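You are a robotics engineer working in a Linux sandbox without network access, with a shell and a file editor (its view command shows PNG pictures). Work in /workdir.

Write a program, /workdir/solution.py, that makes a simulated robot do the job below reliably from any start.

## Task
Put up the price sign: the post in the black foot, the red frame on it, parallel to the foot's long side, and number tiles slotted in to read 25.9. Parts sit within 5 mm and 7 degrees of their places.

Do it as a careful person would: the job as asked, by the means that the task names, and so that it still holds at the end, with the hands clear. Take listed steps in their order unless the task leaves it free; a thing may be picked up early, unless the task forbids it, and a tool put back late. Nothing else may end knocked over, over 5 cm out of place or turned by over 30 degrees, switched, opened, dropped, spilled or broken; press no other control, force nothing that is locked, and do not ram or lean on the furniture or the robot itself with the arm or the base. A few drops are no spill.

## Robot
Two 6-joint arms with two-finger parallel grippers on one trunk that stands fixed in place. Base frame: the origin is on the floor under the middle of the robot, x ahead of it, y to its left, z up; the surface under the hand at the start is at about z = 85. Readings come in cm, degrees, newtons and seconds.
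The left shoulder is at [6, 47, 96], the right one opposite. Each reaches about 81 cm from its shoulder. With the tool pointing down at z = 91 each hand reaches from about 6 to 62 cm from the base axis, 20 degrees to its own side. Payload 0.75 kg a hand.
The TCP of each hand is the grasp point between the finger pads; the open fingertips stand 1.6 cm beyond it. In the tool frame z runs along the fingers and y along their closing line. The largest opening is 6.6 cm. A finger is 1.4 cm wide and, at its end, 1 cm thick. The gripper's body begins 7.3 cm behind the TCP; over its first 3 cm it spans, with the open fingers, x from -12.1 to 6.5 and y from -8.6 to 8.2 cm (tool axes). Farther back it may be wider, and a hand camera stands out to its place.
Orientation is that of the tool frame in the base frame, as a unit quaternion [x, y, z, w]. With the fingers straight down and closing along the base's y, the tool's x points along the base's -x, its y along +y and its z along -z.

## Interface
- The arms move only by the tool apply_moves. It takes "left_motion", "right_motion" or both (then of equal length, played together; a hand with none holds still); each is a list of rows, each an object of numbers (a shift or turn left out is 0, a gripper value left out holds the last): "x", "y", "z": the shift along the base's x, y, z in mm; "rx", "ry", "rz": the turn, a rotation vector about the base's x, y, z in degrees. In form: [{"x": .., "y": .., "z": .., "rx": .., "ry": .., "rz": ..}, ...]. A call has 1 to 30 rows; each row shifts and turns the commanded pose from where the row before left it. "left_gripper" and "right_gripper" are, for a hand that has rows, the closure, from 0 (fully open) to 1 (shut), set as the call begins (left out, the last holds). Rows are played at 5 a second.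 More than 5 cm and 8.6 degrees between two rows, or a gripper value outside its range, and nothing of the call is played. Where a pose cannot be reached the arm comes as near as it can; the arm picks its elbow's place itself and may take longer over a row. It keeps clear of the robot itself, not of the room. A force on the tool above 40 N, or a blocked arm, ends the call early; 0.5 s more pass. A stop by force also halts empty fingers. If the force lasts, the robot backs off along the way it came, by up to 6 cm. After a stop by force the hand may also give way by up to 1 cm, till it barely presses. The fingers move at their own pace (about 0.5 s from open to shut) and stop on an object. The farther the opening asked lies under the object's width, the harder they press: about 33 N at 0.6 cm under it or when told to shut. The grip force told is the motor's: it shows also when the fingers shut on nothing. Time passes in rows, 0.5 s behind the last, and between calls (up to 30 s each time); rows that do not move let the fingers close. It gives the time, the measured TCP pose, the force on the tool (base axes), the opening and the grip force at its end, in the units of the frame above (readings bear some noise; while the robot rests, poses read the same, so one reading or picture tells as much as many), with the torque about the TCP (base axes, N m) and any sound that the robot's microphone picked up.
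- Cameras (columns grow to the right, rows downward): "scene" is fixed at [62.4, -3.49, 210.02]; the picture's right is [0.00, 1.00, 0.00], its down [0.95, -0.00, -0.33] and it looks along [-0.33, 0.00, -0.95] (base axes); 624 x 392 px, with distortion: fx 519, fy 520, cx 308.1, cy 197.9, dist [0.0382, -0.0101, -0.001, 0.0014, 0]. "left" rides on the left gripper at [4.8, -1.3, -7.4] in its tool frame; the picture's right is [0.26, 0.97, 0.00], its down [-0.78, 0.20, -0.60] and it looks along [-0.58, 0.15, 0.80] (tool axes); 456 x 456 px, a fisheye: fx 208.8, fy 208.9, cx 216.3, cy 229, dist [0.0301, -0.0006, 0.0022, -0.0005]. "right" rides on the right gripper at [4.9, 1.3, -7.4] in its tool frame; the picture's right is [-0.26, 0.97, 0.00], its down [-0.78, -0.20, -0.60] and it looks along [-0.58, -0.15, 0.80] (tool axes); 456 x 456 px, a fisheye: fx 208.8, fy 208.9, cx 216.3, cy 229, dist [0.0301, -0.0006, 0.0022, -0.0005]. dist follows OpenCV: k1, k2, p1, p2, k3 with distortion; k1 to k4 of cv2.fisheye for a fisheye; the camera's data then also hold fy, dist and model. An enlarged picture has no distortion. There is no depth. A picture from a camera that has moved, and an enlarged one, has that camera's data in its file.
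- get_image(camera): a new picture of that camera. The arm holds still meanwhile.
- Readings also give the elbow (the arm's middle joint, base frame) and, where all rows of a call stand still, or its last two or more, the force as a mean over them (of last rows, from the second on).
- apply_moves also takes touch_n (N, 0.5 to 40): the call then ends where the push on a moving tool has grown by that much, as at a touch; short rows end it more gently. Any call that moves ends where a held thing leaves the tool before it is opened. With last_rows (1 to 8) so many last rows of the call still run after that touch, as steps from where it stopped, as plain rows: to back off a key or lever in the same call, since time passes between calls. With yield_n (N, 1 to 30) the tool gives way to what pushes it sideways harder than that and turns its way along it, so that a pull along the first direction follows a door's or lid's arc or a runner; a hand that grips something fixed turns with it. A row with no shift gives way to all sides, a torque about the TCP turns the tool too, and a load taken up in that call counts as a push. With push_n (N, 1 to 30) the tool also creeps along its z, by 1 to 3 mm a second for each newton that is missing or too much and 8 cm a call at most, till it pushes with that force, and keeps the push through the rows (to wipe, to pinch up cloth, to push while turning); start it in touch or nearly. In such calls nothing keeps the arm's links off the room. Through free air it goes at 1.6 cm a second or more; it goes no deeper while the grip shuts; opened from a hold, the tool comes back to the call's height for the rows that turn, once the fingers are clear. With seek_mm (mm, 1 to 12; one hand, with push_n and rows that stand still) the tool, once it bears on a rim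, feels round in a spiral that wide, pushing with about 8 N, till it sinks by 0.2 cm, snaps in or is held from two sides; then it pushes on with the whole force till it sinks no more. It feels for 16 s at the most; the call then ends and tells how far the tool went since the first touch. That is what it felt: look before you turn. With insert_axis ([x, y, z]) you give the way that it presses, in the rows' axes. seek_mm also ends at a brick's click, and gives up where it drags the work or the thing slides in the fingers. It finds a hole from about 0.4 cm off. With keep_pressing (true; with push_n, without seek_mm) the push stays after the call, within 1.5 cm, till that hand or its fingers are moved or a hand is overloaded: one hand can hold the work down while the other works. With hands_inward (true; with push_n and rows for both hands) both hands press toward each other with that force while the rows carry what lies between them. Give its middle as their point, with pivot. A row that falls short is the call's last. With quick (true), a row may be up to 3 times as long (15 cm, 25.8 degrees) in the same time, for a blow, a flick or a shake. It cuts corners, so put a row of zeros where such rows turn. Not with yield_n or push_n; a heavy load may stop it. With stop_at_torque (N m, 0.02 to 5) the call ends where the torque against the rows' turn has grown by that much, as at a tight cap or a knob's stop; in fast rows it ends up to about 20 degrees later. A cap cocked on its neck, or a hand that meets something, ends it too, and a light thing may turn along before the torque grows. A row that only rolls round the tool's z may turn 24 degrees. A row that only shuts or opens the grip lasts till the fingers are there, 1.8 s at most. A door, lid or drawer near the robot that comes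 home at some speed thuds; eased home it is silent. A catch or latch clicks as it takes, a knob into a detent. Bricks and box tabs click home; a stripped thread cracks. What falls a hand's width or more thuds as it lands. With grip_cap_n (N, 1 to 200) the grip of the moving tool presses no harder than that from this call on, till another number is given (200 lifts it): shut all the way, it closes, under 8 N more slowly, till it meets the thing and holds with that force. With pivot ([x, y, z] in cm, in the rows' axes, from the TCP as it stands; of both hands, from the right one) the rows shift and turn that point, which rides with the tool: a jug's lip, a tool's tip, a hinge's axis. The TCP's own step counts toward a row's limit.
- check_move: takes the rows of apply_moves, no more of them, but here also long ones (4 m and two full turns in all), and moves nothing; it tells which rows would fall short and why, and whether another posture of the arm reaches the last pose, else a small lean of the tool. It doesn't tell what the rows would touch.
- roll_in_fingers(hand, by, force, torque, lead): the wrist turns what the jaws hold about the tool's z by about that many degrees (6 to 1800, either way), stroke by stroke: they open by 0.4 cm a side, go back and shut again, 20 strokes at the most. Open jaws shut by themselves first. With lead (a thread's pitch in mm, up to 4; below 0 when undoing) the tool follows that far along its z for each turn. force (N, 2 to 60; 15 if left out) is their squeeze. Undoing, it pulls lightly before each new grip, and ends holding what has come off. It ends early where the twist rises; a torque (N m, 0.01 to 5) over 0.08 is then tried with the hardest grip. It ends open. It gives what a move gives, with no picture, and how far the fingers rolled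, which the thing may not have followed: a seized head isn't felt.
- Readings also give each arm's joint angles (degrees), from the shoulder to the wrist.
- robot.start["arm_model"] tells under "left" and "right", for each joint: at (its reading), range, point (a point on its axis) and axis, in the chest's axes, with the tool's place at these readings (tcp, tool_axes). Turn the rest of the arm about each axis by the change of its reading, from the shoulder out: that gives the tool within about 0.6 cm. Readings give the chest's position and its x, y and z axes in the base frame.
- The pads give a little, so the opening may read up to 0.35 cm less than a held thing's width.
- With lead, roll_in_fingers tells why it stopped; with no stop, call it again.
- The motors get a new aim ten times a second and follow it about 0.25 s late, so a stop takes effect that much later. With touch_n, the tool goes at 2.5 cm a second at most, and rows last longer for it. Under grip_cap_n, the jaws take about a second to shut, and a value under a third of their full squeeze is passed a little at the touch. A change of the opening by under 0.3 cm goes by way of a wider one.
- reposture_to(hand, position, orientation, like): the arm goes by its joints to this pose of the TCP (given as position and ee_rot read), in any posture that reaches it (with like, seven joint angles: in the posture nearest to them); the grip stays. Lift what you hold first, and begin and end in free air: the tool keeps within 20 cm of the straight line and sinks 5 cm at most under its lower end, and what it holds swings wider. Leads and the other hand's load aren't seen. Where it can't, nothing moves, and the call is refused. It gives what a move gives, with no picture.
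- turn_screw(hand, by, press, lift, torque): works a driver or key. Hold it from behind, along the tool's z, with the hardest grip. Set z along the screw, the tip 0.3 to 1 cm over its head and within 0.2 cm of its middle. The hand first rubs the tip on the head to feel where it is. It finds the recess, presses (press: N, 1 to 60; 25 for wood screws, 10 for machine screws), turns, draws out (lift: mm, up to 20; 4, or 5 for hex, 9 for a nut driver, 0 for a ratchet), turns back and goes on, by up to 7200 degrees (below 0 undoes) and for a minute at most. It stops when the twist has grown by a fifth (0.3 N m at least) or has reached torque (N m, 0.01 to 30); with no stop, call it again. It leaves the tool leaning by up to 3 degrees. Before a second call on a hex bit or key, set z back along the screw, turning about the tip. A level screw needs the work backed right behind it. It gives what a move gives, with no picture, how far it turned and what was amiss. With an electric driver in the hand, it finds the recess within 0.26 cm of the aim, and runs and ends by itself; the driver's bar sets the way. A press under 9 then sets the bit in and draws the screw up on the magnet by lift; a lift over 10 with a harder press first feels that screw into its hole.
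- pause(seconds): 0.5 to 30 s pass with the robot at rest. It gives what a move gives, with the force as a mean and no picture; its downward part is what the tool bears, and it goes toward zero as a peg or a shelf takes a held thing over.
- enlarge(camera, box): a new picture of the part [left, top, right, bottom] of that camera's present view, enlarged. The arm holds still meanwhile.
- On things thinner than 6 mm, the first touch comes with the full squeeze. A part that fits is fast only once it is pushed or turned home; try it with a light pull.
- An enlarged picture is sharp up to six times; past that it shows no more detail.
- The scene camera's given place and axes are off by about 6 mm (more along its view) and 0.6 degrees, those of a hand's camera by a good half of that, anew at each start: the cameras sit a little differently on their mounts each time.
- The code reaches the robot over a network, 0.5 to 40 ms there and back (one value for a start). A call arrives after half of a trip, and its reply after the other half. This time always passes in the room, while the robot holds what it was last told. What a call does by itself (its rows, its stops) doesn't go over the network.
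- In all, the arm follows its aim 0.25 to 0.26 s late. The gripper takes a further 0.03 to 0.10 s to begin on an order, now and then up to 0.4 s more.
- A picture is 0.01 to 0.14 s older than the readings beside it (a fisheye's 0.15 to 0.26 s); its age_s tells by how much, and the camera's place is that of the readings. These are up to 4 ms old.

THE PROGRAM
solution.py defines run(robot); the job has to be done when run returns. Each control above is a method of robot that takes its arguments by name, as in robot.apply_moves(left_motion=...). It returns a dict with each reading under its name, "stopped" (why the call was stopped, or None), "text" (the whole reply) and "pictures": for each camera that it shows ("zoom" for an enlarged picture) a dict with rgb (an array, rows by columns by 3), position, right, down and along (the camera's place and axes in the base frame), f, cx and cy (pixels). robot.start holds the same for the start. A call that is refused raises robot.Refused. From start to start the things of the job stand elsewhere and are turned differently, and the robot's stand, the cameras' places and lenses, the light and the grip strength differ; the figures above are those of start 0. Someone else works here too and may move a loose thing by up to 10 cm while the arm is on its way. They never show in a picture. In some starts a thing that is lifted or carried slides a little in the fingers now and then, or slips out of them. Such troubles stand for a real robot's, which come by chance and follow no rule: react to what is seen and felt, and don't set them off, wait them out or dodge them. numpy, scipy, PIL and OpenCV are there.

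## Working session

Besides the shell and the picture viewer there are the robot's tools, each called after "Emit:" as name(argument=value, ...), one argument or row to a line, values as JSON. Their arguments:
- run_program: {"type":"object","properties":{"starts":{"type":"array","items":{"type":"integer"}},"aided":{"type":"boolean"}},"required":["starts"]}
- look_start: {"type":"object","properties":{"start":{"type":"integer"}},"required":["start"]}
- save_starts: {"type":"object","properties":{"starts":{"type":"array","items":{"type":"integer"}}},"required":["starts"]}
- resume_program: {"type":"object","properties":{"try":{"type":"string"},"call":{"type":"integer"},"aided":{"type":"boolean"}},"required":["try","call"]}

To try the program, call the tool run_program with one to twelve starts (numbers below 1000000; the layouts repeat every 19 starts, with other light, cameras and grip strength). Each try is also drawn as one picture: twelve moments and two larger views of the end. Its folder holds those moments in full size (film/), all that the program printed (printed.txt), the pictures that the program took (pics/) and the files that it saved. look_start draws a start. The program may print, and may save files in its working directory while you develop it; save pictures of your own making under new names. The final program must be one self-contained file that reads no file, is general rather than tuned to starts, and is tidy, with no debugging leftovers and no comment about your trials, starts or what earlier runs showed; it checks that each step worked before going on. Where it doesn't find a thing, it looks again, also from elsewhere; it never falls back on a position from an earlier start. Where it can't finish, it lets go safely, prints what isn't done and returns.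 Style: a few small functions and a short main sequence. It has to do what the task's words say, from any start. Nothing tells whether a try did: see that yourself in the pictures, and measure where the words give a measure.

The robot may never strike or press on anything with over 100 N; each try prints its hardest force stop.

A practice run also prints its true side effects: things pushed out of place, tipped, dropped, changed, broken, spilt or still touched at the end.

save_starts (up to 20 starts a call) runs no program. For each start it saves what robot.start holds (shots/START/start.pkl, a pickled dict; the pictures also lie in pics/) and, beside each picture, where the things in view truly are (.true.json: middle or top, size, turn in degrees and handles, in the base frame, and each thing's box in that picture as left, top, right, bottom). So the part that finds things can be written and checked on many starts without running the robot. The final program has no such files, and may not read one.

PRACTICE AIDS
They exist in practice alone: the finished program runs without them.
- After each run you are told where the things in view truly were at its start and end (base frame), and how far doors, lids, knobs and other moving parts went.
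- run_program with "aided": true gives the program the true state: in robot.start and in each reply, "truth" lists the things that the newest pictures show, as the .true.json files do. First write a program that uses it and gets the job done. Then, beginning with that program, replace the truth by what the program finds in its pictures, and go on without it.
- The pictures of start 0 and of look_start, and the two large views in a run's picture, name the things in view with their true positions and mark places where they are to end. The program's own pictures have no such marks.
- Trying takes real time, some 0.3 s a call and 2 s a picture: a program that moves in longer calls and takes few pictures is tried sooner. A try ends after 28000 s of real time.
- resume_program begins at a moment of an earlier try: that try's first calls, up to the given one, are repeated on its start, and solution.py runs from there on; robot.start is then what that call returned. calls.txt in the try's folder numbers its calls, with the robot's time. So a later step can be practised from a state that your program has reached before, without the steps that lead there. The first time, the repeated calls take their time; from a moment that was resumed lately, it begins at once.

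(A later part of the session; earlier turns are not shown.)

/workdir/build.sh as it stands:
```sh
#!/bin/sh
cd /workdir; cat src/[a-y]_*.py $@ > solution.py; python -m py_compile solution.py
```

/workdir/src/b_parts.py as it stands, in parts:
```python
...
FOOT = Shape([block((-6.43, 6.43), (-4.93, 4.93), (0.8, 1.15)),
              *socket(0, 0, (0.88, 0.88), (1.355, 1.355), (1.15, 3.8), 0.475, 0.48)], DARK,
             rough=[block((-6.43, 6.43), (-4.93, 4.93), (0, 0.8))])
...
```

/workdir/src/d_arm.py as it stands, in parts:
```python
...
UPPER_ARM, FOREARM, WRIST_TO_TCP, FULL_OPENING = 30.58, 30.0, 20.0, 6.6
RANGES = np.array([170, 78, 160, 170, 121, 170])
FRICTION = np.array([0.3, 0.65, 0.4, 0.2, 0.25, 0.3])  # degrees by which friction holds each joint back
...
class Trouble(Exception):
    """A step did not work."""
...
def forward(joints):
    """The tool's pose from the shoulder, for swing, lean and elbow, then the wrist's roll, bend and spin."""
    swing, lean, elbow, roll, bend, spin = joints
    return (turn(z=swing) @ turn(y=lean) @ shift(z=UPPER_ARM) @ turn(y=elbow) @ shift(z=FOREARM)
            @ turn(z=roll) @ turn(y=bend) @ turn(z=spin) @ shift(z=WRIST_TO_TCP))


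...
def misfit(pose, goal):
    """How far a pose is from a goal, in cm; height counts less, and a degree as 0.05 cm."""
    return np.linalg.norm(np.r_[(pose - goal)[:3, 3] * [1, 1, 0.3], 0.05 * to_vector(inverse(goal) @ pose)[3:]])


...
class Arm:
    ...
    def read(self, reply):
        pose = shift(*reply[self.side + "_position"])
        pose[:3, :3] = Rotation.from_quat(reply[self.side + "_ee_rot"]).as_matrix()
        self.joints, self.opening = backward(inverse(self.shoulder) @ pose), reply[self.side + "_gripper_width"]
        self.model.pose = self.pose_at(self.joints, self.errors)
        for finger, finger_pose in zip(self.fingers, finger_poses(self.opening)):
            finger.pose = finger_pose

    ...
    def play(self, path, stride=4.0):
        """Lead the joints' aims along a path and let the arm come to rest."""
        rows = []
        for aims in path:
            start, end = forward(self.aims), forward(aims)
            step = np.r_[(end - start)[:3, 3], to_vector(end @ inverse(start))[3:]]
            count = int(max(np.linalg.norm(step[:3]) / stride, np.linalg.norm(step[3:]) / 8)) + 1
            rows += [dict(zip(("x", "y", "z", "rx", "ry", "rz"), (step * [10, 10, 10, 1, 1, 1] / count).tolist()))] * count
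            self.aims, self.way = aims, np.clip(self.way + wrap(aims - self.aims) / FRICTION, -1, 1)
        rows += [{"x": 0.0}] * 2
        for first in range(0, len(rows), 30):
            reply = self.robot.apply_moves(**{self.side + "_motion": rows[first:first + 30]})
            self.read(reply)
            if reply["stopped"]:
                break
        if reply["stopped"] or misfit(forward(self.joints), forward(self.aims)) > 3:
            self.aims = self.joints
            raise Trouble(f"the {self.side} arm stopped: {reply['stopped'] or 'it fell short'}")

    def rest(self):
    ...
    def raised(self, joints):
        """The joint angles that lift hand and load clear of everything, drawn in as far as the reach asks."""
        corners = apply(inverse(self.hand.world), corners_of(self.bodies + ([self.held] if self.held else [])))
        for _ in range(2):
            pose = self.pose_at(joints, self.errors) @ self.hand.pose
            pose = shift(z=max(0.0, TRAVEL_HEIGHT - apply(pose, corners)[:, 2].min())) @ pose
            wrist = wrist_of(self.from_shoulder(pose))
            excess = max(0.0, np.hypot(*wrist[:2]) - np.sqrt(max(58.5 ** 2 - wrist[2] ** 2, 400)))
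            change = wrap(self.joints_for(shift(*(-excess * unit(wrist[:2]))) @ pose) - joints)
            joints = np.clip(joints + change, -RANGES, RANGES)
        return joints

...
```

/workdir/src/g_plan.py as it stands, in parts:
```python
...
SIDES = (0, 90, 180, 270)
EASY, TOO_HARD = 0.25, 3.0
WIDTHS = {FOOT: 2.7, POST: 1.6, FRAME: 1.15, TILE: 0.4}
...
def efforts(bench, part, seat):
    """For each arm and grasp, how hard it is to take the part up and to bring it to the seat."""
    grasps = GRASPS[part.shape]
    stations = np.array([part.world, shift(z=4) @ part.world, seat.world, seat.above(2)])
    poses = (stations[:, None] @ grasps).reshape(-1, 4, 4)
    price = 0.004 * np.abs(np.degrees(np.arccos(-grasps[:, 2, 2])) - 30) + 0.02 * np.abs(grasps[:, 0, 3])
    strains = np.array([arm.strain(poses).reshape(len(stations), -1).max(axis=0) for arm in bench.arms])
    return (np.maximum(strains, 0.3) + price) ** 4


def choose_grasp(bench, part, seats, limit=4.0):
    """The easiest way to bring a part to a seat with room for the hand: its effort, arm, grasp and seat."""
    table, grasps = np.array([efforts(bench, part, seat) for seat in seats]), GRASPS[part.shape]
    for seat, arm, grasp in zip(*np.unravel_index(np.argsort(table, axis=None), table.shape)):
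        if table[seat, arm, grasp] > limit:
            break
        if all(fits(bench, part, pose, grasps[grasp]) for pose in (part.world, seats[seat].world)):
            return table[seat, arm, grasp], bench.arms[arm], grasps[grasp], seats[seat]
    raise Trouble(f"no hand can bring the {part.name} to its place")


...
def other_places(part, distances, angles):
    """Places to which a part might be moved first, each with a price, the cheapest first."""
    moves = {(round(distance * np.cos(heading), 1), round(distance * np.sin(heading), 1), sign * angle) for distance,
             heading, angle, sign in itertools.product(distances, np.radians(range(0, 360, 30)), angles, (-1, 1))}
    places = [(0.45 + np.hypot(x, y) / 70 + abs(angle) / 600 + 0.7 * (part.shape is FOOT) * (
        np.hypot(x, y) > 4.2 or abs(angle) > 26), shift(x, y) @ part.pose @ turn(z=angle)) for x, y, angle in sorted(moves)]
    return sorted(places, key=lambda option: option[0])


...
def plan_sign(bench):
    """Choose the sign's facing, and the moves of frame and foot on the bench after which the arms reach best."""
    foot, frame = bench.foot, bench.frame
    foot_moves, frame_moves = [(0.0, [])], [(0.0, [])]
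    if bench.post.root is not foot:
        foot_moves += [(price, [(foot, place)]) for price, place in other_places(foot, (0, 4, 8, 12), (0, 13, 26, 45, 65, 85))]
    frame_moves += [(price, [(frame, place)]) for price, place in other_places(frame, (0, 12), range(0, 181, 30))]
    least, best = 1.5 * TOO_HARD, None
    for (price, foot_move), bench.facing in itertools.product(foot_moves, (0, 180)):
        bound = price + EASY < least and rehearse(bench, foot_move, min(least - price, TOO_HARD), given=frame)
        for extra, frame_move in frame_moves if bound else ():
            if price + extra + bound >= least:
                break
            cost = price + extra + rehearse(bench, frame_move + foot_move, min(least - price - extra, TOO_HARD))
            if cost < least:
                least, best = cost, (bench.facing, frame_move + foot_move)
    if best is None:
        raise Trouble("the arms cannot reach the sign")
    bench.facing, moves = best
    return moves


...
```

```bash
cd /workdir && python - <<'E'
p='src/g_plan.py'; s=open(p).read()
s=s.replace('''    price = 0.004 * np.abs(np.degrees(np.arccos(-grasps[:, 2, 2])) - 30) + 0.02 * np.abs(grasps[:, 0, 3])''','''    price = 0.003 * np.abs(np.degrees(np.arccos(-grasps[:, 2, 2])) - 30) + 0.015 * np.abs(grasps[:, 0, 3])''')
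s=s.replace("return (np.maximum(strains, 0.3) + price) ** 4","return strains ** 4 + price")
s=s.replace("limit=4.0","limit=1.3 * TOO_HARD").replace("EASY, TOO_HARD = 0.25, 3.0","EASY, TOO_HARD = 0.3, 1.3")
s=s.replace("least, best = 1.5 * TOO_HARD, None","least, best = 4.0, None")
s=s.replace("0.7 * (part.shape is FOOT)","0.5 * (part.shape is FOOT)")
open(p,'w').write(s)
p='src/d_arm.py'; s=open(p).read()
s=s.replace("RANGES = np.array([170, 78, 160, 170, 121, 170])","LIMITS = np.array([[-170, -80, 14, -171, 5, -171], [170, 79, 160, 171, 123, 171]])")
s=s.replace("np.clip(joints + change, -RANGES, RANGES)","np.clip(joints + change, LIMITS[0] + 2, LIMITS[1] - 2)")
s=s.replace("        for aims in path:\n","        for aims in np.clip(path, *LIMITS):\n")
s=s.replace('''            if reply["stopped"]:
                break
        if reply["stopped"] or misfit(forward(self.joints), forward(self.aims)) > 3:
            self.aims = self.joints
            raise Trouble(f"the {self.side} arm stopped: {reply['stopped'] or 'it fell short'}")
''','''            if reply["stopped"] or "out of reach" in reply["text"]:
                self.aims = self.joints
                raise Trouble(f"the {self.side} arm stopped: {reply['stopped'] or 'out of reach'}")
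''')
open(p,'w').write(s)
E
sed -i 's/e\*\*.25/e/g' t6.py; timeout 570 python t6.py | cut -c1-230
```

```text
0 0s 180 y28 post r 0.01 x0 h90 t30 | frame l 0.02 x-1 h0 t30 | 2 r 0.10 x1 h-180 t50 | 5 r 0.07 x1 h-180 t40 | 9 r 0.03 x1 h-180 t35
1 2s 180 y31 MOVE foot [0, 0] 26 l 0.00 | post r 0.01 x0 h90 t30 | frame l 0.16 x-1 h0 t50 | 2 r 0.12 x1 h-180 t45 | 5 r 0.05 x1 h-180 t40 | 9 r 0.02 x1 h-180 t30
2 0s 180 y34 post r 0.02 x0 h90 t35 | frame l 0.13 x-7 h0 t30 | 2 r 0.14 x1 h-180 t50 | 5 r 0.12 x1 h-180 t40 | 9 r 0.04 x1 h-180 t35
3 1s 180 y19 post r 0.00 x0 h90 t30 | frame r 0.09 x-1 h0 t45 | 9 r 0.05 x-1 h0 t40 | 5 r 0.02 x-1 h0 t30 | 2 r 0.01 x-1 h0 t30
4 4s 180 y29 MOVE foot [-2, -4] 13 l 0.00 | post r 0.00 x0 h90 t30 | frame l 0.29 x4 h-180 t45 | 2 r 0.14 x1 h-180 t50 | 5 r 0.19 x1 h-180 t40 | 9 r 0.10 x1 h-180 t45
5 0s 0 y24 post r 0.00 x0 h90 t30 | frame r 0.12 x4 h-180 t45 | 2 r 0.20 x1 h-180 t50 | 5 r 0.32 x1 h-180 t40 | 9 r 0.17 x1 h-180 t50
6 6s 180 y39 MOVE foot [-2, -4] 0 l 0.00 | post r 0.03 x0 h90 t35 | frame l 0.66 x-7 h-180 t0 | 2 r 0.69 x1 h-180 t40 | 5 r 0.10 x1 h-180 t40 | 9 r 0.19 x1 h-180 t25
7 6s 0 y24 MOVE foot [-2, -4] -26 r 0.00 | post r 0.00 x0 h90 t30 | frame r 0.13 x4 h-180 t45 | 2 r 0.26 x1 h-180 t50 | 5 r 0.40 x1 h-180 t40 | 9 r 0.17 x1 h-180 t50
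8 30s 180 y39 MOVE frame [-12, 0] 90 l 0.01 | MOVE foot [-2, -4] -26 l 0.00 | post r 0.04 x0 h90 t40 | frame r 0.32 x8 h-180 t45 | 2 r 0.32 x1 h-180 t50 | 5 r 0.25 x1 h-180 t40 | 9 r 0.05 x1 h-180 t40
9 0s 0 y39 post r 0.06 x0 h90 t50 | frame l 0.07 x-1 h0 t40 | 2 r 0.69 x1 h-180 t50 | 5 r 0.72 x1 h-180 t40 | 9 r 0.33 x1 h-180 t35
10 6s 180 y34 MOVE foot [-4, -2] -26 r 0.00 | post r 0.00 x0 h90 t30 | frame l 0.02 x-1 h0 t30 | 2 r 0.39 x1 h-180 t50 | 5 r 0.56 x1 h-180 t40 | 9 r 0.18 x1 h-180 t50
11 13s 180 y28 MOVE frame [0, 0] 60 l 0.02 | post r 0.02 x0 h90 t35 | frame r 0.23 x8 h-180 t55 | 2 r 0.40 x1 h-180 t50 | 5 r 0.51 x1 h-180 t40 | 9 r 0.11 x1 h-180 t50
12 0s 0 y24 post r 0.00 x0 h90 t30 | frame r 0.32 x8 h-180 t65 | 2 r 0.06 x1 h-180 t45 | 5 r 0.03 x1 h-180 t35 | 9 r 0.01 x1 h-180 t30
13 6s 0 y40 MOVE foot [-4, 0] 26 l 0.00 | post l 0.04 x0 h0 t40 | frame l 0.72 x8 h0 t0 | 2 r 0.62 x1 h-180 t50 | 5 r 0.72 x1 h-180 t40 | 9 r 0.15 x1 h-180 t45
14 30s 180 y40 MOVE frame [0, 12] 0 l 0.01 | MOVE foot [-10, -6] -85 l 0.00 | post r 0.04 x0 h-180 t40 | frame l 0.10 x-1 h0 t45 | 2 r 0.20 x1 h-180 t50 | 5 r 0.16 x1 h-180 t40 | 9 r 0.04 x1 h-180 t35
15 8s 0 y35 MOVE foot [0, -4] 26 l 0.24 | post r 0.03 x0 h90 t40 | frame r 0.40 x8 h-180 t45 | 2 r 0.21 x1 h-180 t50 | 5 r 0.21 x1 h-180 t40 | 9 r 0.06 x1 h-180 t40
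16 36s 180 y30 MOVE foot [-7, -4] 45 r 0.05 | post r 0.02 x0 h90 t35 | frame l 0.23 x-7 h0 t65 | 2 r 0.11 x1 h-180 t50 | 5 r 0.08 x1 h-180 t40 | 9 r 0.03 x1 h-180 t35
17 5s 180 y34 MOVE foot [-4, -2] 13 r 0.00 | post r 0.00 x0 h90 t30 | frame l 0.25 x4 h-180 t65 | 2 r 0.13 x1 h-180 t50 | 5 r 0.14 x1 h-180 t40 | 9 r 0.07 x1 h-180 t45
18 1s 0 y33 MOVE foot [0, -4] 0 l 0.00 | post r 0.00 x0 h90 t30 | frame l 0.25 x4 h-180 t65 | 2 r 0.15 x1 h-180 t50 | 5 r 0.18 x1 h-180 t40 | 9 r 0.07 x1 h-180 t45
```

```bash
cd /workdir && ./build.sh hooks.py
```

```text
(no output)
```

Emit:
run_program(
  starts=[10,11,12,13,15,16,17,18,23,27],
  aided=true,
)

```text
start 10: the program ran to its end; ended at 567 s after 279 calls; force stops 0; side effects: none; picture: runs/027_start10/film.png
truly, at the start (base frame, cm): sign foot middle [37.7, 1.8, 86.9], turned 145.0 degrees; sign post middle [33.2, -13.4, 91.1], turned -85.0 degrees; price frame middle [37.5, 21.2, 88.8], turned 4.0 degrees; number two tile middle [32.0, -31.5, 88.9], turned -85.0 degrees; number five tile middle [36.4, -18.7, 88.9], turned -85.0 degrees; number nine tile middle [37.5, -31.0, 88.9], turned -85.0 degrees; number eight tile middle [30.9, -19.2, 88.9], turned -85.0 degrees; number one tile middle [31.4, -25.4, 88.9], turned -85.0 degrees; number four tile middle [37.0, -24.9, 88.9], turned -85.0 degrees; tile holder middle [34.0, -23.1, 86.2], turned -85.0 degrees; power switch middle [52.7, 25.5, 90.0], turned to 10.0 degrees (shut -10.0, open 10.0); clear key middle [57.5, 23.0, 89.9], slid to -0.0 (shut 0.0, open 0.3); print key middle [57.5, 28.0, 89.9], slid to -0.0 (shut 0.0, open 0.3); left bench drawer middle [42.2, -16.2, 69.1], slid to 0.0 (shut 0.0, open 38.0); price station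 middle [66.5, 16.5, 95.7], turned -90.0 degrees; right-foot cream plush mule middle [67.0, -12.6, 88.8], turned -87.0 degrees
truly, at the end (base frame, cm): sign foot middle [34.8, -0.7, 86.9], turned 118.0 degrees; sign post middle [34.8, -0.7, 91.7], turned -62.0 degrees; price frame middle [34.8, -0.7, 98.6], turned -62.0 degrees; number two tile middle [33.2, 2.2, 101.1], turned -62.0 degrees; number five tile middle [35.3, -1.8, 101.1], turned -62.0 degrees; number nine tile middle [37.6, -6.3, 101.1], turned -62.0 degrees; number one tile middle [31.3, -25.4, 88.9], turned -85.0 degrees; number four tile middle [36.9, -24.9, 88.9], turned -85.0 degrees; number eight tile middle [30.8, -19.2, 88.9], turned -85.0 degrees; tile holder middle [33.9, -23.1, 86.2], turned -85.0 degrees; power switch middle [52.7, 25.5, 90.0], turned to 10.0 degrees (shut -10.0, open 10.0)
truly, parts that move: power switch turns from -10 (shut) to 10 (open) degrees: 10 at the start, 10 to 10 on the way, 10 at the end; clear key slides from 0 (shut) to 3 (open) mm: -0 at the start, -0 to -0 on the way, -0 at the end; print key slides from 0 (shut) to 3 (open) mm: -0 at the start, -0 to -0 on the way, -0 at the end; left bench drawer slides from 0 (shut) to 380 (open) mm: 0 at the start, 0 to 0 on the way, 0 at the end; printer lid turns from 0 (shut) to 105 (open) degrees: -0 at the start, -0 to -0 on the way, -0 at the end

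start 11: the program ran to its end; ended at 582 s after 299 calls; force stops 0; side effects: none; picture: runs/027_start11/film.png
truly, at the start (base frame, cm): sign foot middle [45.9, -7.1, 86.9], turned 97.0 degrees; sign post middle [51.8, -23.2, 91.1], turned -106.0 degrees; price frame middle [47.0, 13.7, 88.8], turned 149.0 degrees; number two tile middle [44.0, -39.7, 88.9], turned -106.0 degrees; number five tile middle [52.9, -29.4, 88.9], turned -106.0 degrees; number nine tile middle [49.4, -41.3, 88.9], turned -106.0 degrees; power switch middle [62.7, 15.5, 90.0], turned to 10.0 degrees (shut -10.0, open 10.0); number eight tile middle [47.5, -27.8, 88.9], turned -106.0 degrees; clear key middle [67.5, 13.0, 89.9], slid to -0.0 (shut 0.0, open 0.3); print key middle [67.5, 18.0, 89.9], slid to -0.0 (shut 0.0, open 0.3)
truly, at the end (base frame, cm): sign foot middle [45.9, -7.1, 86.9], turned 97.0 degrees; sign post middle [45.9, -7.1, 91.7], turned -84.0 degrees; price frame middle [45.9, -7.2, 98.6], turned -84.0 degrees; number two tile middle [45.5, -3.9, 101.1], turned -84.0 degrees; number five tile middle [46.0, -8.2, 101.1], turned -84.0 degrees; number nine tile middle [46.6, -13.3, 101.1], turned -84.0 degrees; number one tile middle [45.7, -33.8, 88.9], turned -106.0 degrees; number four tile middle [51.1, -35.4, 88.9], turned -106.0 degrees; number eight tile middle [47.5, -27.8, 88.9], turned -107.0 degrees; tile holder middle [49.0, -32.6, 86.2], turned -107.0 degrees
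truly, parts that move: power switch turns from -10 (shut) to 10 (open) degrees: 10 at the start, 10 to 10 on the way, 10 at the end; clear key slides from 0 (shut) to 3 (open) mm: -0 at the start, -0 to -0 on the way, -0 at the end; print key slides from 0 (shut) to 3 (open) mm: -0 at the start, -0 to -0 on the way, -0 at the end; left bench drawer slides from 0 (shut) to 380 (open) mm: 0 at the start, 0 to 0 on the way, 0 at the end; printer lid turns from 0 (shut) to 105 (open) degrees: -0 at the start, -0 to -0 on the way, -0 at the end
the frame is not where it was

start 12: the program ran to its end; ended at 194 s after 97 calls; force stops 0; side effects: none; picture: runs/027_start12/film.png
truly, at the start (base frame, cm): sign foot middle [41.6, -8.3, 86.9], turned -101.0 degrees; sign post middle [54.0, -26.1, 91.1], turned -96.0 degrees; price frame middle [45.9, 6.0, 88.8], turned -179.0 degrees; number two tile middle [49.5, -43.8, 88.9], turned -96.0 degrees; number five tile middle [56.3, -32.0, 88.9], turned -96.0 degrees; number nine tile middle [55.1, -44.3, 88.9], turned -96.0 degrees; power switch middle [62.7, 10.5, 90.0], turned to 10.0 degrees (shut -10.0, open 10.0); clear key middle [67.5, 8.0, 89.9], slid to -0.0 (shut 0.0, open 0.3); print key middle [67.5, 13.0, 89.9], slid to -0.0 (shut 0.0, open 0.3)
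truly, at the end (base frame, cm): sign foot middle [41.6, -8.3, 86.9], turned -101.0 degrees; sign post middle [41.6, -8.3, 91.7], turned -11.0 degrees; price frame middle [45.9, 6.0, 88.8], turned -179.0 degrees; number two tile middle [49.4, -43.8, 88.9], turned -95.0 degrees; number five tile middle [56.2, -32.0, 88.9], turned -96.0 degrees; number nine tile middle [55.0, -44.3, 88.9], turned -95.0 degrees; power switch middle [62.7, 10.5, 90.0], turned to 10.0 degrees (shut -10.0, open 10.0); clear key middle [67.5, 8.0, 89.9], slid to -0.0 (shut 0.0, open 0.3); print key middle [67.5, 13.0, 89.9], slid to -0.0 (shut 0.0, open 0.3); number eight tile middle [50.6, -31.4, 88.9], turned -95.0 degrees
truly, parts that move: power switch turns from -10 (shut) to 10 (open) degrees: 10 at the start, 10 to 10 on the way, 10 at the end; clear key slides from 0 (shut) to 3 (open) mm: -0 at the start, -0 to -0 on the way, -0 at the end; print key slides from 0 (shut) to 3 (open) mm: -0 at the start, -0 to -0 on the way, -0 at the end; left bench drawer slides from 0 (shut) to 380 (open) mm: 0 at the start, 0 to 0 on the way, 0 at the end; printer lid turns from 0 (shut) to 105 (open) degrees: -0 at the start, -0 to -0 on the way, -0 at the end
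the frame is not where it was
the frame is not where it was
the frame is not where it was

start 13: the program ran to its end; ended at 258 s after 128 calls; force stops 0; side effects: none; picture: runs/027_start13/film.png
truly, at the start (base frame, cm): sign foot middle [38.1, 4.7, 86.9], turned 170.0 degrees; sign post middle [35.8, -6.5, 91.1], turned -78.0 degrees; price frame middle [36.6, 22.1, 88.8], turned -45.0 degrees; number two tile middle [36.9, -24.6, 88.9], turned -78.0 degrees; number five tile middle [39.7, -11.3, 88.9], turned -78.0 degrees; number nine tile middle [42.4, -23.5, 88.9], turned -78.0 degrees; number eight tile middle [34.3, -12.5, 88.9], turned -78.0 degrees; number one tile middle [35.6, -18.6, 88.9], turned -78.0 degrees; number four tile middle [41.1, -17.4, 88.9], turned -78.0 degrees; tile holder middle [37.9, -16.0, 86.2], turned -78.0 degrees; power switch middle [52.7, 30.5, 90.0], turned to 10.0 degrees (shut -10.0, open 10.0); clear key middle [57.5, 28.0, 89.9], slid to -0.0 (shut 0.0, open 0.3); print key middle [57.5, 33.0, 89.9], slid to -0.0 (shut 0.0, open 0.3); left bench drawer middle [42.2, -11.2, 69.1], slid to 0.0 (shut 0.0, open 38.0); price station middle [66.5, 21.5, 95.7], turned -90.0 degrees; right-foot cream plush mule middle [67.0, -7.6, 88.8], turned -87.0 degrees
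truly, at the end (base frame, cm): sign foot middle [32.5, 4.1, 86.9], turned -166.0 degrees; sign post middle [32.5, 4.0, 91.7], turned 14.0 degrees; price frame middle [36.7, 21.5, 88.8], turned -47.0 degrees; number two tile middle [36.9, -24.7, 88.9], turned -78.0 degrees; number five tile middle [39.7, -11.3, 88.9], turned -78.0 degrees; number nine tile middle [42.4, -23.4, 88.9], turned -78.0 degrees; number one tile middle [35.6, -18.6, 88.9], turned -78.0 degrees; power switch middle [52.7, 30.5, 90.0], turned to 10.0 degrees (shut -10.0, open 10.0); number four tile middle [41.1, -17.4, 88.9], turned -78.0 degrees; print key middle [57.5, 33.0, 89.9], slid to -0.0 (shut 0.0, open 0.3); number eight tile middle [34.3, -12.6, 88.9], turned -78.0 degrees; tile holder middle [37.9, -16.0, 86.2], turned -78.0 degrees
truly, parts that move: power switch turns from -10 (shut) to 10 (open) degrees: 10 at the start, 10 to 10 on the way, 10 at the end; clear key slides from 0 (shut) to 3 (open) mm: -0 at the start, -0 to -0 on the way, -0 at the end; print key slides from 0 (shut) to 3 (open) mm: -0 at the start, -0 to -0 on the way, -0 at the end; left bench drawer slides from 0 (shut) to 380 (open) mm: 0 at the start, 0 to 0 on the way, 0 at the end; printer lid turns from 0 (shut) to 105 (open) degrees: -0 at the start, -0 to -0 on the way, -0 at the end
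the left arm stopped: stopped in row 8 (left hand): the held thing left the tool; the commanded pose is now the measured one

start 15: the program ran to its end; ended at 553 s after 277 calls; force stops 0; side effects: none; picture: runs/027_start15/film.png
truly, at the start (base frame, cm): sign foot middle [43.4, 0.4, 86.9], turned 164.0 degrees; sign post middle [41.4, -12.3, 91.1], turned -82.0 degrees; price frame middle [46.0, 18.9, 88.8], turned -122.0 degrees; number two tile middle [41.1, -30.5, 88.9], turned -82.0 degrees; number five tile middle [44.9, -17.5, 88.9], turned -82.0 degrees; number nine tile middle [46.7, -29.7, 88.9], turned -82.0 degrees; number eight tile middle [39.4, -18.2, 88.9], turned -82.0 degrees; number one tile middle [40.3, -24.4, 88.9], turned -82.0 degrees; tile holder middle [42.7, -22.0, 86.2], turned -82.0 degrees; number four tile middle [45.8, -23.6, 88.9], turned -82.0 degrees; right bench drawer middle [52.2, -63.9, 69.1], slid to 0.0 (shut 0.0, open 38.0); power switch middle [62.7, 25.5, 90.0], turned to 10.0 degrees (shut -10.0, open 10.0)
truly, at the end (base frame, cm): sign foot middle [43.7, -3.3, 86.9], turned -169.0 degrees; sign post middle [43.7, -3.3, 91.7], turned -79.0 degrees; price frame middle [43.7, -3.3, 98.6], turned -169.0 degrees; number two tile middle [46.9, -2.8, 101.1], turned -169.0 degrees; number five tile middle [42.6, -3.6, 101.1], turned -169.0 degrees; number nine tile middle [37.5, -4.5, 101.1], turned -170.0 degrees; number one tile middle [40.2, -24.4, 88.9], turned -82.0 degrees; number four tile middle [45.7, -23.6, 88.9], turned -82.0 degrees; number eight tile middle [39.3, -18.2, 88.9], turned -82.0 degrees; tile holder middle [42.7, -22.0, 86.2], turned -82.0 degrees
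truly, parts that move: right bench drawer slides from 0 (shut) to 380 (open) mm: 0 at the start, 0 to 0 on the way, 0 at the end; power switch turns from -10 (shut) to 10 (open) degrees: 10 at the start, 10 to 10 on the way, 10 at the end; clear key slides from 0 (shut) to 3 (open) mm: -0 at the start, -0 to -0 on the way, -0 at the end; print key slides from 0 (shut) to 3 (open) mm: -0 at the start, -0 to -0 on the way, -0 at the end; left bench drawer slides from 0 (shut) to 380 (open) mm: 0 at the start, 0 to 0 on the way, 0 at the end

start 16: the program ran to its end; ended at 583 s after 283 calls; force stops 0; side effects: none; picture: runs/027_start16/film.png
truly, at the start (base frame, cm): sign foot middle [49.9, 0.4, 86.9], turned 33.0 degrees; sign post middle [48.8, -17.3, 91.1], turned -98.0 degrees; price frame middle [48.9, 20.1, 88.8], turned 24.0 degrees; number two tile middle [43.4, -34.7, 88.9], turned -98.0 degrees; number five tile middle [50.8, -23.3, 88.9], turned -98.0 degrees; number nine tile middle [48.9, -35.5, 88.9], turned -98.0 degrees; power switch middle [62.7, 20.5, 90.0], turned to 10.0 degrees (shut -10.0, open 10.0); number eight tile middle [45.2, -22.4, 88.9], turned -98.0 degrees; right bench drawer middle [52.2, -68.9, 69.1], slid to 0.0 (shut 0.0, open 38.0); clear key middle [67.5, 18.0, 89.9], slid to -0.0 (shut 0.0, open 0.3)
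truly, at the end (base frame, cm): sign foot middle [46.4, -2.0, 86.9], turned 78.0 degrees; sign post middle [46.4, -2.1, 91.7], turned -12.0 degrees; price frame middle [46.4, -2.1, 98.6], turned -102.0 degrees; number two tile middle [47.1, 1.1, 101.1], turned -102.0 degrees; number five tile middle [46.2, -3.1, 101.1], turned -102.0 degrees; number nine tile middle [45.0, -8.2, 101.1], turned -102.0 degrees; number one tile middle [44.3, -28.6, 88.9], turned -98.0 degrees; number four tile middle [49.9, -29.4, 88.9], turned -98.0 degrees; number eight tile middle [45.2, -22.4, 88.9], turned -99.0 degrees; tile holder middle [47.4, -27.0, 86.2], turned -99.0 degrees
truly, parts that move: power switch turns from -10 (shut) to 10 (open) degrees: 10 at the start, 10 to 10 on the way, 10 at the end; right bench drawer slides from 0 (shut) to 380 (open) mm: 0 at the start, 0 to 0 on the way, 0 at the end; clear key slides from 0 (shut) to 3 (open) mm: -0 at the start, -0 to -0 on the way, -0 at the end; print key slides from 0 (shut) to 3 (open) mm: -0 at the start, -0 to -0 on the way, -0 at the end; left bench drawer slides from 0 (shut) to 380 (open) mm: 0 at the start, 0 to 0 on the way, 0 at the end; printer lid turns from 0 (shut) to 105 (open) degrees: -0 at the start, -0 to -0 on the way, -0 at the end

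start 17: the program ran to its end; ended at 551 s after 272 calls; force stops 0; side effects: none; picture: runs/027_start17/film.png
truly, at the start (base frame, cm): sign foot middle [37.8, 0.6, 86.9], turned -6.0 degrees; sign post middle [44.9, -12.6, 91.1], turned -103.0 degrees; price frame middle [37.1, 14.8, 88.8], turned -177.0 degrees; number two tile middle [38.2, -29.5, 88.9], turned -103.0 degrees; number five tile middle [46.4, -18.7, 88.9], turned -103.0 degrees; number nine tile middle [43.6, -30.8, 88.9], turned -103.0 degrees; number eight tile middle [40.9, -17.5, 88.9], turned -103.0 degrees; number one tile middle [39.5, -23.5, 88.9], turned -103.0 degrees; number four tile middle [45.0, -24.7, 88.9], turned -103.0 degrees; tile holder middle [42.7, -22.2, 86.2], turned -103.0 degrees; power switch middle [52.7, 25.5, 90.0], turned to 10.0 degrees (shut -10.0, open 10.0); clear key middle [57.5, 23.0, 89.9], slid to -0.0 (shut 0.0, open 0.3); print key middle [57.5, 28.0, 89.9], slid to -0.0 (shut 0.0, open 0.3); right-foot cream plush mule middle [67.0, -12.6, 88.8], turned -87.0 degrees; left bench drawer middle [42.2, -16.2, 69.1], slid to 0.0 (shut 0.0, open 38.0); left-foot cream plush mule middle [67.0, -25.0, 88.7], turned -93.0 degrees
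truly, at the end (base frame, cm): sign foot middle [33.8, -1.2, 86.9], turned 6.0 degrees; sign post middle [33.8, -1.2, 91.7], turned 6.0 degrees; price frame middle [33.8, -1.2, 98.6], turned -174.0 degrees; number two tile middle [37.0, -0.9, 101.1], turned -174.0 degrees; number five tile middle [32.7, -1.4, 101.1], turned -174.0 degrees; number nine tile middle [27.6, -2.0, 101.1], turned -174.0 degrees; number one tile middle [39.3, -23.5, 88.9], turned -103.0 degrees; number four tile middle [44.8, -24.7, 88.9], turned -103.0 degrees; power switch middle [52.7, 25.5, 90.0], turned to 10.0 degrees (shut -10.0, open 10.0); tile holder middle [42.5, -22.2, 86.2], turned -103.0 degrees; number eight tile middle [40.7, -17.5, 88.9], turned -103.0 degrees; print key middle [57.5, 28.0, 89.9], slid to -0.0 (shut 0.0, open 0.3)
truly, parts that move: power switch turns from -10 (shut) to 10 (open) degrees: 10 at the start, 10 to 10 on the way, 10 at the end; clear key slides from 0 (shut) to 3 (open) mm: -0 at the start, -0 to -0 on the way, -0 at the end; print key slides from 0 (shut) to 3 (open) mm: -0 at the start, -0 to -0 on the way, -0 at the end; left bench drawer slides from 0 (shut) to 380 (open) mm: 0 at the start, 0 to 0 on the way, 0 at the end; printer lid turns from 0 (shut) to 105 (open) degrees: -0 at the start, -0 to -0 on the way, -0 at the end

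start 18: the program ran to its end; ended at 538 s after 270 calls; force stops 0; side effects: none; picture: runs/027_start18/film.png
truly, at the start (base frame, cm): sign foot middle [37.0, 1.0, 86.9], turned -178.0 degrees; sign post middle [37.4, -13.1, 91.1], turned -83.0 degrees; price frame middle [38.7, 25.2, 88.8], turned -162.0 degrees; number two tile middle [37.0, -31.3, 88.9], turned -83.0 degrees; number five tile middle [40.9, -18.2, 88.9], turned -83.0 degrees; number nine tile middle [42.6, -30.5, 88.9], turned -83.0 degrees; number eight tile middle [35.4, -19.0, 88.9], turned -83.0 degrees; power switch middle [52.7, 25.5, 90.0], turned to 10.0 degrees (shut -10.0, open 10.0); number one tile middle [36.2, -25.1, 88.9], turned -83.0 degrees; clear key middle [57.5, 23.0, 89.9], slid to -0.0 (shut 0.0, open 0.3); number four tile middle [41.7, -24.4, 88.9], turned -83.0 degrees; tile holder middle [38.7, -22.8, 86.2], turned -83.0 degrees; print key middle [57.5, 28.0, 89.9], slid to -0.0 (shut 0.0, open 0.3); price station middle [66.5, 16.5, 95.7], turned -90.0 degrees; left bench drawer middle [42.2, -16.2, 69.1], slid to 0.0 (shut 0.0, open 38.0); printer lid middle [74.9, 25.5, 93.9], turned to -0.0 degrees (shut 0.0, open 105.0)
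truly, at the end (base frame, cm): sign foot middle [37.8, -2.5, 86.9], turned -177.0 degrees; sign post middle [37.8, -2.5, 91.7], turned 3.0 degrees; price frame middle [37.8, -2.5, 98.6], turned -177.0 degrees; number two tile middle [41.1, -2.4, 101.1], turned -177.0 degrees; number five tile middle [36.7, -2.6, 101.1], turned -177.0 degrees; number nine tile middle [31.6, -2.9, 101.1], turned -177.0 degrees; number one tile middle [36.1, -25.1, 88.9], turned -83.0 degrees; number four tile middle [41.7, -24.4, 88.9], turned -82.0 degrees; number eight tile middle [35.3, -19.0, 88.9], turned -83.0 degrees; tile holder middle [38.6, -22.8, 86.2], turned -83.0 degrees; power switch middle [52.7, 25.5, 90.0], turned to 10.0 degrees (shut -10.0, open 10.0)
truly, parts that move: power switch turns from -10 (shut) to 10 (open) degrees: 10 at the start, 10 to 10 on the way, 10 at the end; clear key slides from 0 (shut) to 3 (open) mm: -0 at the start, -0 to -0 on the way, -0 at the end; print key slides from 0 (shut) to 3 (open) mm: -0 at the start, -0 to -0 on the way, -0 at the end; left bench drawer slides from 0 (shut) to 380 (open) mm: 0 at the start, 0 to 0 on the way, 0 at the end; printer lid turns from 0 (shut) to 105 (open) degrees: -0 at the start, -0 to -0 on the way, -0 at the end

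start 23: the program ran to its end; ended at 204 s after 106 calls; force stops 0; side effects: none; picture: runs/027_start23/film.png
truly, at the start (base frame, cm): sign foot middle [36.1, 0.0, 86.9], turned -17.0 degrees; sign post middle [30.7, -15.5, 91.1], turned -63.0 degrees; price frame middle [36.2, 19.2, 88.8], turned 19.0 degrees; number two tile middle [36.2, -32.9, 88.9], turned -63.0 degrees; number five tile middle [35.7, -19.3, 88.9], turned -63.0 degrees; number nine tile middle [41.3, -30.4, 88.9], turned -63.0 degrees; number eight tile middle [30.7, -21.8, 88.9], turned -63.0 degrees; number four tile middle [38.5, -24.8, 88.9], turned -63.0 degrees; number one tile middle [33.5, -27.3, 88.9], turned -63.0 degrees; tile holder middle [35.1, -24.3, 86.2], turned -63.0 degrees; power switch middle [52.7, 20.5, 90.0], turned to 10.0 degrees (shut -10.0, open 10.0); clear key middle [57.5, 18.0, 89.9], slid to -0.0 (shut 0.0, open 0.3); print key middle [57.5, 23.0, 89.9], slid to -0.0 (shut 0.0, open 0.3); right-foot cream plush mule middle [67.0, -17.6, 88.8], turned -87.0 degrees; left bench drawer middle [42.2, -21.2, 69.1], slid to 0.0 (shut 0.0, open 38.0); price station middle [66.5, 11.5, 95.7], turned -90.0 degrees
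truly, at the end (base frame, cm): sign foot middle [36.1, 0.0, 86.9], turned -17.0 degrees; sign post middle [30.7, -15.5, 91.1], turned -63.0 degrees; price frame middle [36.2, 19.2, 88.8], turned 19.0 degrees; number two tile middle [36.2, -32.9, 88.9], turned -63.0 degrees; number five tile middle [35.7, -19.3, 88.9], turned -63.0 degrees; number nine tile middle [41.3, -30.4, 88.9], turned -63.0 degrees; number one tile middle [33.5, -27.3, 88.9], turned -63.0 degrees; number four tile middle [38.5, -24.8, 88.9], turned -63.0 degrees; number eight tile middle [30.7, -21.8, 88.9], turned -63.0 degrees; tile holder middle [35.1, -24.3, 86.2], turned -63.0 degrees
truly, parts that move: power switch turns from -10 (shut) to 10 (open) degrees: 10 at the start, 10 to 10 on the way, 10 at the end; clear key slides from 0 (shut) to 3 (open) mm: -0 at the start, -0 to -0 on the way, -0 at the end; print key slides from 0 (shut) to 3 (open) mm: -0 at the start, -0 to -0 on the way, -0 at the end; left bench drawer slides from 0 (shut) to 380 (open) mm: 0 at the start, 0 to 0 on the way, 0 at the end; printer lid turns from 0 (shut) to 105 (open) degrees: -0 at the start, -0 to -0 on the way, -0 at the end
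the holder is not where it was
the holder is not where it was
the digits cannot be read

start 27: the program ran to its end; ended at 313 s after 133 calls; force stops 1, the hardest at 40 N; side effects: none; picture: runs/027_start27/film.png
truly, at the start (base frame, cm): sign foot middle [45.5, 5.8, 86.9], turned 84.0 degrees; sign post middle [40.4, -9.1, 91.1], turned -87.0 degrees; price frame middle [49.4, 21.9, 88.8], turned 168.0 degrees; number two tile middle [38.4, -27.3, 88.9], turned -87.0 degrees; number five tile middle [43.4, -14.6, 88.9], turned -87.0 degrees; number nine tile middle [44.0, -27.0, 88.9], turned -87.0 degrees; number eight tile middle [37.8, -14.9, 88.9], turned -87.0 degrees; number one tile middle [38.1, -21.1, 88.9], turned -87.0 degrees; number four tile middle [43.7, -20.8, 88.9], turned -87.0 degrees; tile holder middle [40.8, -18.9, 86.2], turned -87.0 degrees; power switch middle [62.7, 30.5, 90.0], turned to 10.0 degrees (shut -10.0, open 10.0); clear key middle [67.5, 28.0, 89.9], slid to -0.0 (shut 0.0, open 0.3); print key middle [67.5, 33.0, 89.9], slid to -0.0 (shut 0.0, open 0.3); left bench drawer middle [52.2, -11.2, 69.1], slid to 0.0 (shut 0.0, open 38.0)
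truly, at the end (base frame, cm): sign foot middle [41.7, 3.7, 86.9], turned 85.0 degrees; sign post middle [41.7, 3.7, 91.7], turned -5.0 degrees; price frame middle [35.8, 19.7, 86.2], turned 172.0 degrees; number two tile middle [38.4, -27.3, 88.9], turned -87.0 degrees; number five tile middle [43.4, -14.6, 88.9], turned -87.0 degrees; number nine tile middle [44.0, -27.0, 88.9], turned -87.0 degrees; number one tile middle [38.1, -21.1, 88.9], turned -87.0 degrees; number four tile middle [43.7, -20.8, 88.9], turned -87.0 degrees; number eight tile middle [37.8, -14.9, 88.9], turned -87.0 degrees; tile holder middle [40.8, -18.9, 86.2], turned -87.0 degrees
truly, parts that move: power switch turns from -10 (shut) to 10 (open) degrees: 10 at the start, 10 to 10 on the way, 10 at the end; clear key slides from 0 (shut) to 3 (open) mm: -0 at the start, -0 to -0 on the way, -0 at the end; print key slides from 0 (shut) to 3 (open) mm: -0 at the start, -0 to -0 on the way, -0 at the end; left bench drawer slides from 0 (shut) to 380 (open) mm: 0 at the start, 0 to 0 on the way, 0 at the end; printer lid turns from 0 (shut) to 105 (open) degrees: -0 at the start, -0 to -0 on the way, -0 at the end
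the left arm stopped: stopped in row 29 (left hand): the force on the tool passed its limit at 40 N (the readings are from after the stop); the commanded pose is now the measured one
the left arm stopped: stopped in row 8 (left hand): the held thing left the tool; the commanded pose is now the measured one
```

```bash
cd /workdir && ls && wc -l src/*.py hooks.py && cat build.sh && cat hooks.py
```

```text
__pycache__
an1.py
an2.py
an3.py
an4.py
build.sh
cal_fing.py
cal_fing2.py
cal_frame.py
cal_rest.py
calib.py
collect.py
dev.py
devlib.py
explore1.py
explore2.py
explore3.py
explore4.py
explore5.py
explore6.py
feas.py
hooks.py
kin.py
layouts.py
lib0.py
mont.py
old
pics
replay.py
runs
shots
solution.py
src
start0
summ.py
t10.py
t11.py
t2.py
t3.py
t4.py
t5.py
t6.py
t7.py
t8.py
t9.py
t_find.py
t_plan.py
t_plan2.py
test_glide.py
test_settle.py
tmp
  143 src/a_geometry.py
   61 src/b_parts.py
  214 src/c_vision.py
  232 src/d_arm.py
   85 src/e_find.py
  122 src/f_bench.py
  171 src/g_plan.py
  187 src/h_job.py
  108 hooks.py
 1323 total
#!/bin/sh
cd /workdir; cat src/[a-y]_*.py $@ > solution.py; python -m py_compile solution.py


# ======== development hooks
import pickle, io, time as _time
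RESUME = None
np.set_printoptions(precision=2, suppress=True, linewidth=200, floatmode='fixed')
_log = open('log.txt', 'w')
_state = dict(n=0, truth={}, calls=0, t=0, reply=None, pics=0, replies=[], robot=None)
_SHAPES = dict(FOOT=FOOT, POST=POST, FRAME=FRAME, TILE=TILE, HOLDER=HOLDER, FINGER=FINGER, PALM=PALM, Body=Body, Seat=Seat, Camera=Camera, Arm=Arm, Bench=Bench, Picture=Picture)
def _p(*a): print(f"[{_state['calls']} {_state['t']:.0f}s]", *a, file=_log, flush=True)
def _dumps(obj):
    class P(pickle.Pickler):
        def persistent_id(s, o):
            if isinstance(o, _Robot): return 'robot'
            if isinstance(o, np.ndarray) and o.ndim == 3 and o.shape[0] > 100: return ('rgb', o.shape)
            return next((k for k, v in _SHAPES.items() if v is o), None)
    f = io.BytesIO(); P(f).dump(obj); return f.getvalue()
def _loads(data, robot):
    class U(pickle.Unpickler):
        def persistent_load(s, k): return robot if k == 'robot' else np.zeros(k[1], np.uint8) if k[0] == 'rgb' else _SHAPES[k]
    return U(io.BytesIO(data)).load()
_USUAL = ('left joints allow', 'right joints allow', 't:', 'left_', 'right_', 'chest', 'It is shown', 'Picture', 'picture')
class _Robot:
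    def __init__(s, r): s.r = r; s.start = r.start; s.Refused = r.Refused
    def __getattr__(s, name):
        def call(**k):
            reply = getattr(s.r, name)(**k); _state['calls'] += 1; _state['t'] = reply.get('t', _state['t'])
            if 'left_force' in reply: _state['reply'] = reply
            for t in reply.get('truth') or []: _state['truth'][t['name']] = t
            pic = name in ('get_image', 'enlarge'); _state['pics'] += pic
            _state['replies'].append(({k: v for k, v in reply.items() if k not in ('pictures', 'text', 'truth')}, _state['pics'] if pic else None))
            odd = [l for l in reply.get('text', '').split('\n') if l.strip() and not l.startswith(_USUAL)]
            if reply.get('stopped') or (odd and not pic and _state.setdefault('odd', {}).setdefault(odd[0][:12], []).__len__() < 3):
                _p('TEXT', reply.get('stopped'), [l[:200] for l in odd]); odd and _state.setdefault('odd', {}).setdefault(odd[0][:12], []).append(1)
            return reply
        return call
_NAMES = {'foot': 'sign foot', 'post': 'sign post', 'frame': 'price frame', 'holder': 'tile holder'}
def _tname(bench, b):
    return _NAMES.get(b.name) or 'number %s tile' % ['eight', 'one', 'two', 'five', 'four', 'nine'][bench.tiles.index(b)]
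def _true_rel(bench, a, b):
    T = _state['truth']; ta, tb = T.get(_tname(bench, a)), T.get(_tname(bench, b))
    if not ta or not tb: return ''
    mid = lambda x: apply(x.world, [0, 0, x.shape.corners[:, 2].max() / 2])
    d = (np.array(ta['centre']) - tb['centre']) - (mid(a) - mid(b))
    return f"true-est {d @ b.world[:3, :3]} yaw {wrap(ta['yaw'] - tb['yaw'] - yaw_of(a.world) + yaw_of(b.world) + 45) % 90 - 45:.0f} tilts {ta.get('tilt')} {tb.get('tilt')}"
_fit, _pics = fit, []
def fit(pictures, *a, **k):
    _pics[:] = pictures; return _fit(pictures, *a, **k)
def _ag(bodies, bench): return '/'.join('%.0f' % (100 * agreement([p], bodies, bench.bodies)) for p in _pics)
def _watch(name, report):
    inner = globals()[name]
    def outer(*a):
        before, n = _dumps(a), len(_state['replies'])
        try: return inner(*a)
        finally:
            _state['n'] += 1
            pickle.dump((name, before, _state['replies'][n:], _dumps(a), dict(_state['truth'])), open('s%03d.pkl' % _state['n'], 'wb'))
            _p('s%03d' % _state['n'], *report(*a))
    globals()[name] = outer
_watch('look', lambda bench, arm, base, focus: ('look', arm.side, base.name, to_vector(arm.hand.pose), _ag(bench.on(base), bench)))
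_watch('look_at_load', lambda bench, arm, seat: ('load', arm.held.name, 'off', to_vector(inverse(seat.world @ shift(z=seat.depth)) @ arm.held.world), 'grip', to_vector(arm.grip.pose), _ag(bench.on(seat.root), bench), _ag([arm.held], bench), _true_rel(bench, arm.held, seat.parent)))
0 and _watch('confirm', lambda bench, arm, part: ('confirm', part.name, _ag([part], bench), to_vector(inverse(part.home if part.home is not None else part.pose) @ part.pose), _true_rel(bench, part, bench.foot)))
_watch('survey', lambda bench: ('survey', *[(b.name, b.world[:2, 3].round(1).tolist(), round(yaw_of(b.world))) for b in bench.parts[:3]], np.ravel(bench.bare or 0)))
_watch('calibrate', lambda arm: ('mount', arm.side, arm.camera.pose[:3, 3], ['%.2f' % agreement([p], arm.fingers) for p in _pics]))
_lift = Arm.lift
def _lifted(s, height, stride=0.5):
    _lift(s, height, stride)
    if height < 0 and s.held: _state.setdefault('steps', []).append((s.held.world, _state['reply'][s.side + '_force'][2]))
Arm.lift = _lifted
_press = press_home
def press_home(arm, seat):
    _state['steps'] = [(arm.held.world, _state['reply'][arm.side + '_force'][2])]
    try: return _press(arm, seat)
    finally: _p('  press', ' '.join('(%.2f %.2f %.2f|%.0f)' % (*(inverse(seat.world) @ w)[:3, 3], f) for w, f in _state['steps']))
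_plan = plan_sign
def plan_sign(bench):
    t = _time.process_time(); moves = _plan(bench)
    _p('PLAN', bench.facing, [(p.name, (pl - p.pose)[:2, 3].round().tolist(), round(yaw_of(inverse(p.pose) @ pl))) for p, pl in moves], '%.0fs' % (_time.process_time() - t)); return moves
_see = go_and_see
def go_and_see(bench, arms, point, headings, tilts):
    arm = _see(bench, arms, point, headings, tilts); w = arm.hand.world
    _p('  see', arm.side, 'aside %.0f tilt %.0f dist %.0f strain %.2f' % (min(abs(wrap(bearing(w[:3, 1]) - 90 - h)) for h in headings), np.degrees(np.arccos(-w[2, 2])), np.linalg.norm(w[:3, 3] - point), arm.strain(w)))
    return arm
_pick = take_hold
def take_hold(bench, arm, part, g):
    _p('GRASP', part.name, arm.side, 'x %.1f' % apply(g, [0.3, 0, 0.9])[0], 'heading %.0f tilt %.0f' % (bearing(g[:3, 1]) - 90, np.degrees(np.arccos(-g[2, 2]))), 'strain %.2f' % arm.strain(part.world @ g))
    _pick(bench, arm, part, g); _p('  held', arm.opening, to_vector(arm.grip.pose))
_transfer = transfer
def transfer(bench, *a):
    open('r%03d.pkl' % _state['calls'], 'wb').write(_dumps(bench)); return _transfer(bench, *a)
_down = Arm.come_down
def _come_down(s, goal, *a, **k):
    n = _state['calls']; _down(s, goal, *a, **k)
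    if _state['calls'] - n > 4: _p('  down', s.side, 'calls', _state['calls'] - n, (s.hand.world - goal)[:3, 3], '%.2f' % misfit(s.hand.world, goal))
Arm.come_down = _come_down
_init = Trouble.__init__
def _trouble(s, text):
    _init(s, text)
    if 'no hand can' not in text: _p('TROUBLE', text)
Trouble.__init__ = _trouble
_run, _Bench = run, Bench
def run(robot):
    global Bench
    robot = _Robot(robot)
    if RESUME: Bench = lambda robot: _loads(open(RESUME, 'rb').read(), robot)
    try: _run(robot)
    except Trouble as e: print('TROUBLE', e)
    _p('END cpu %.0f' % _time.process_time())
```

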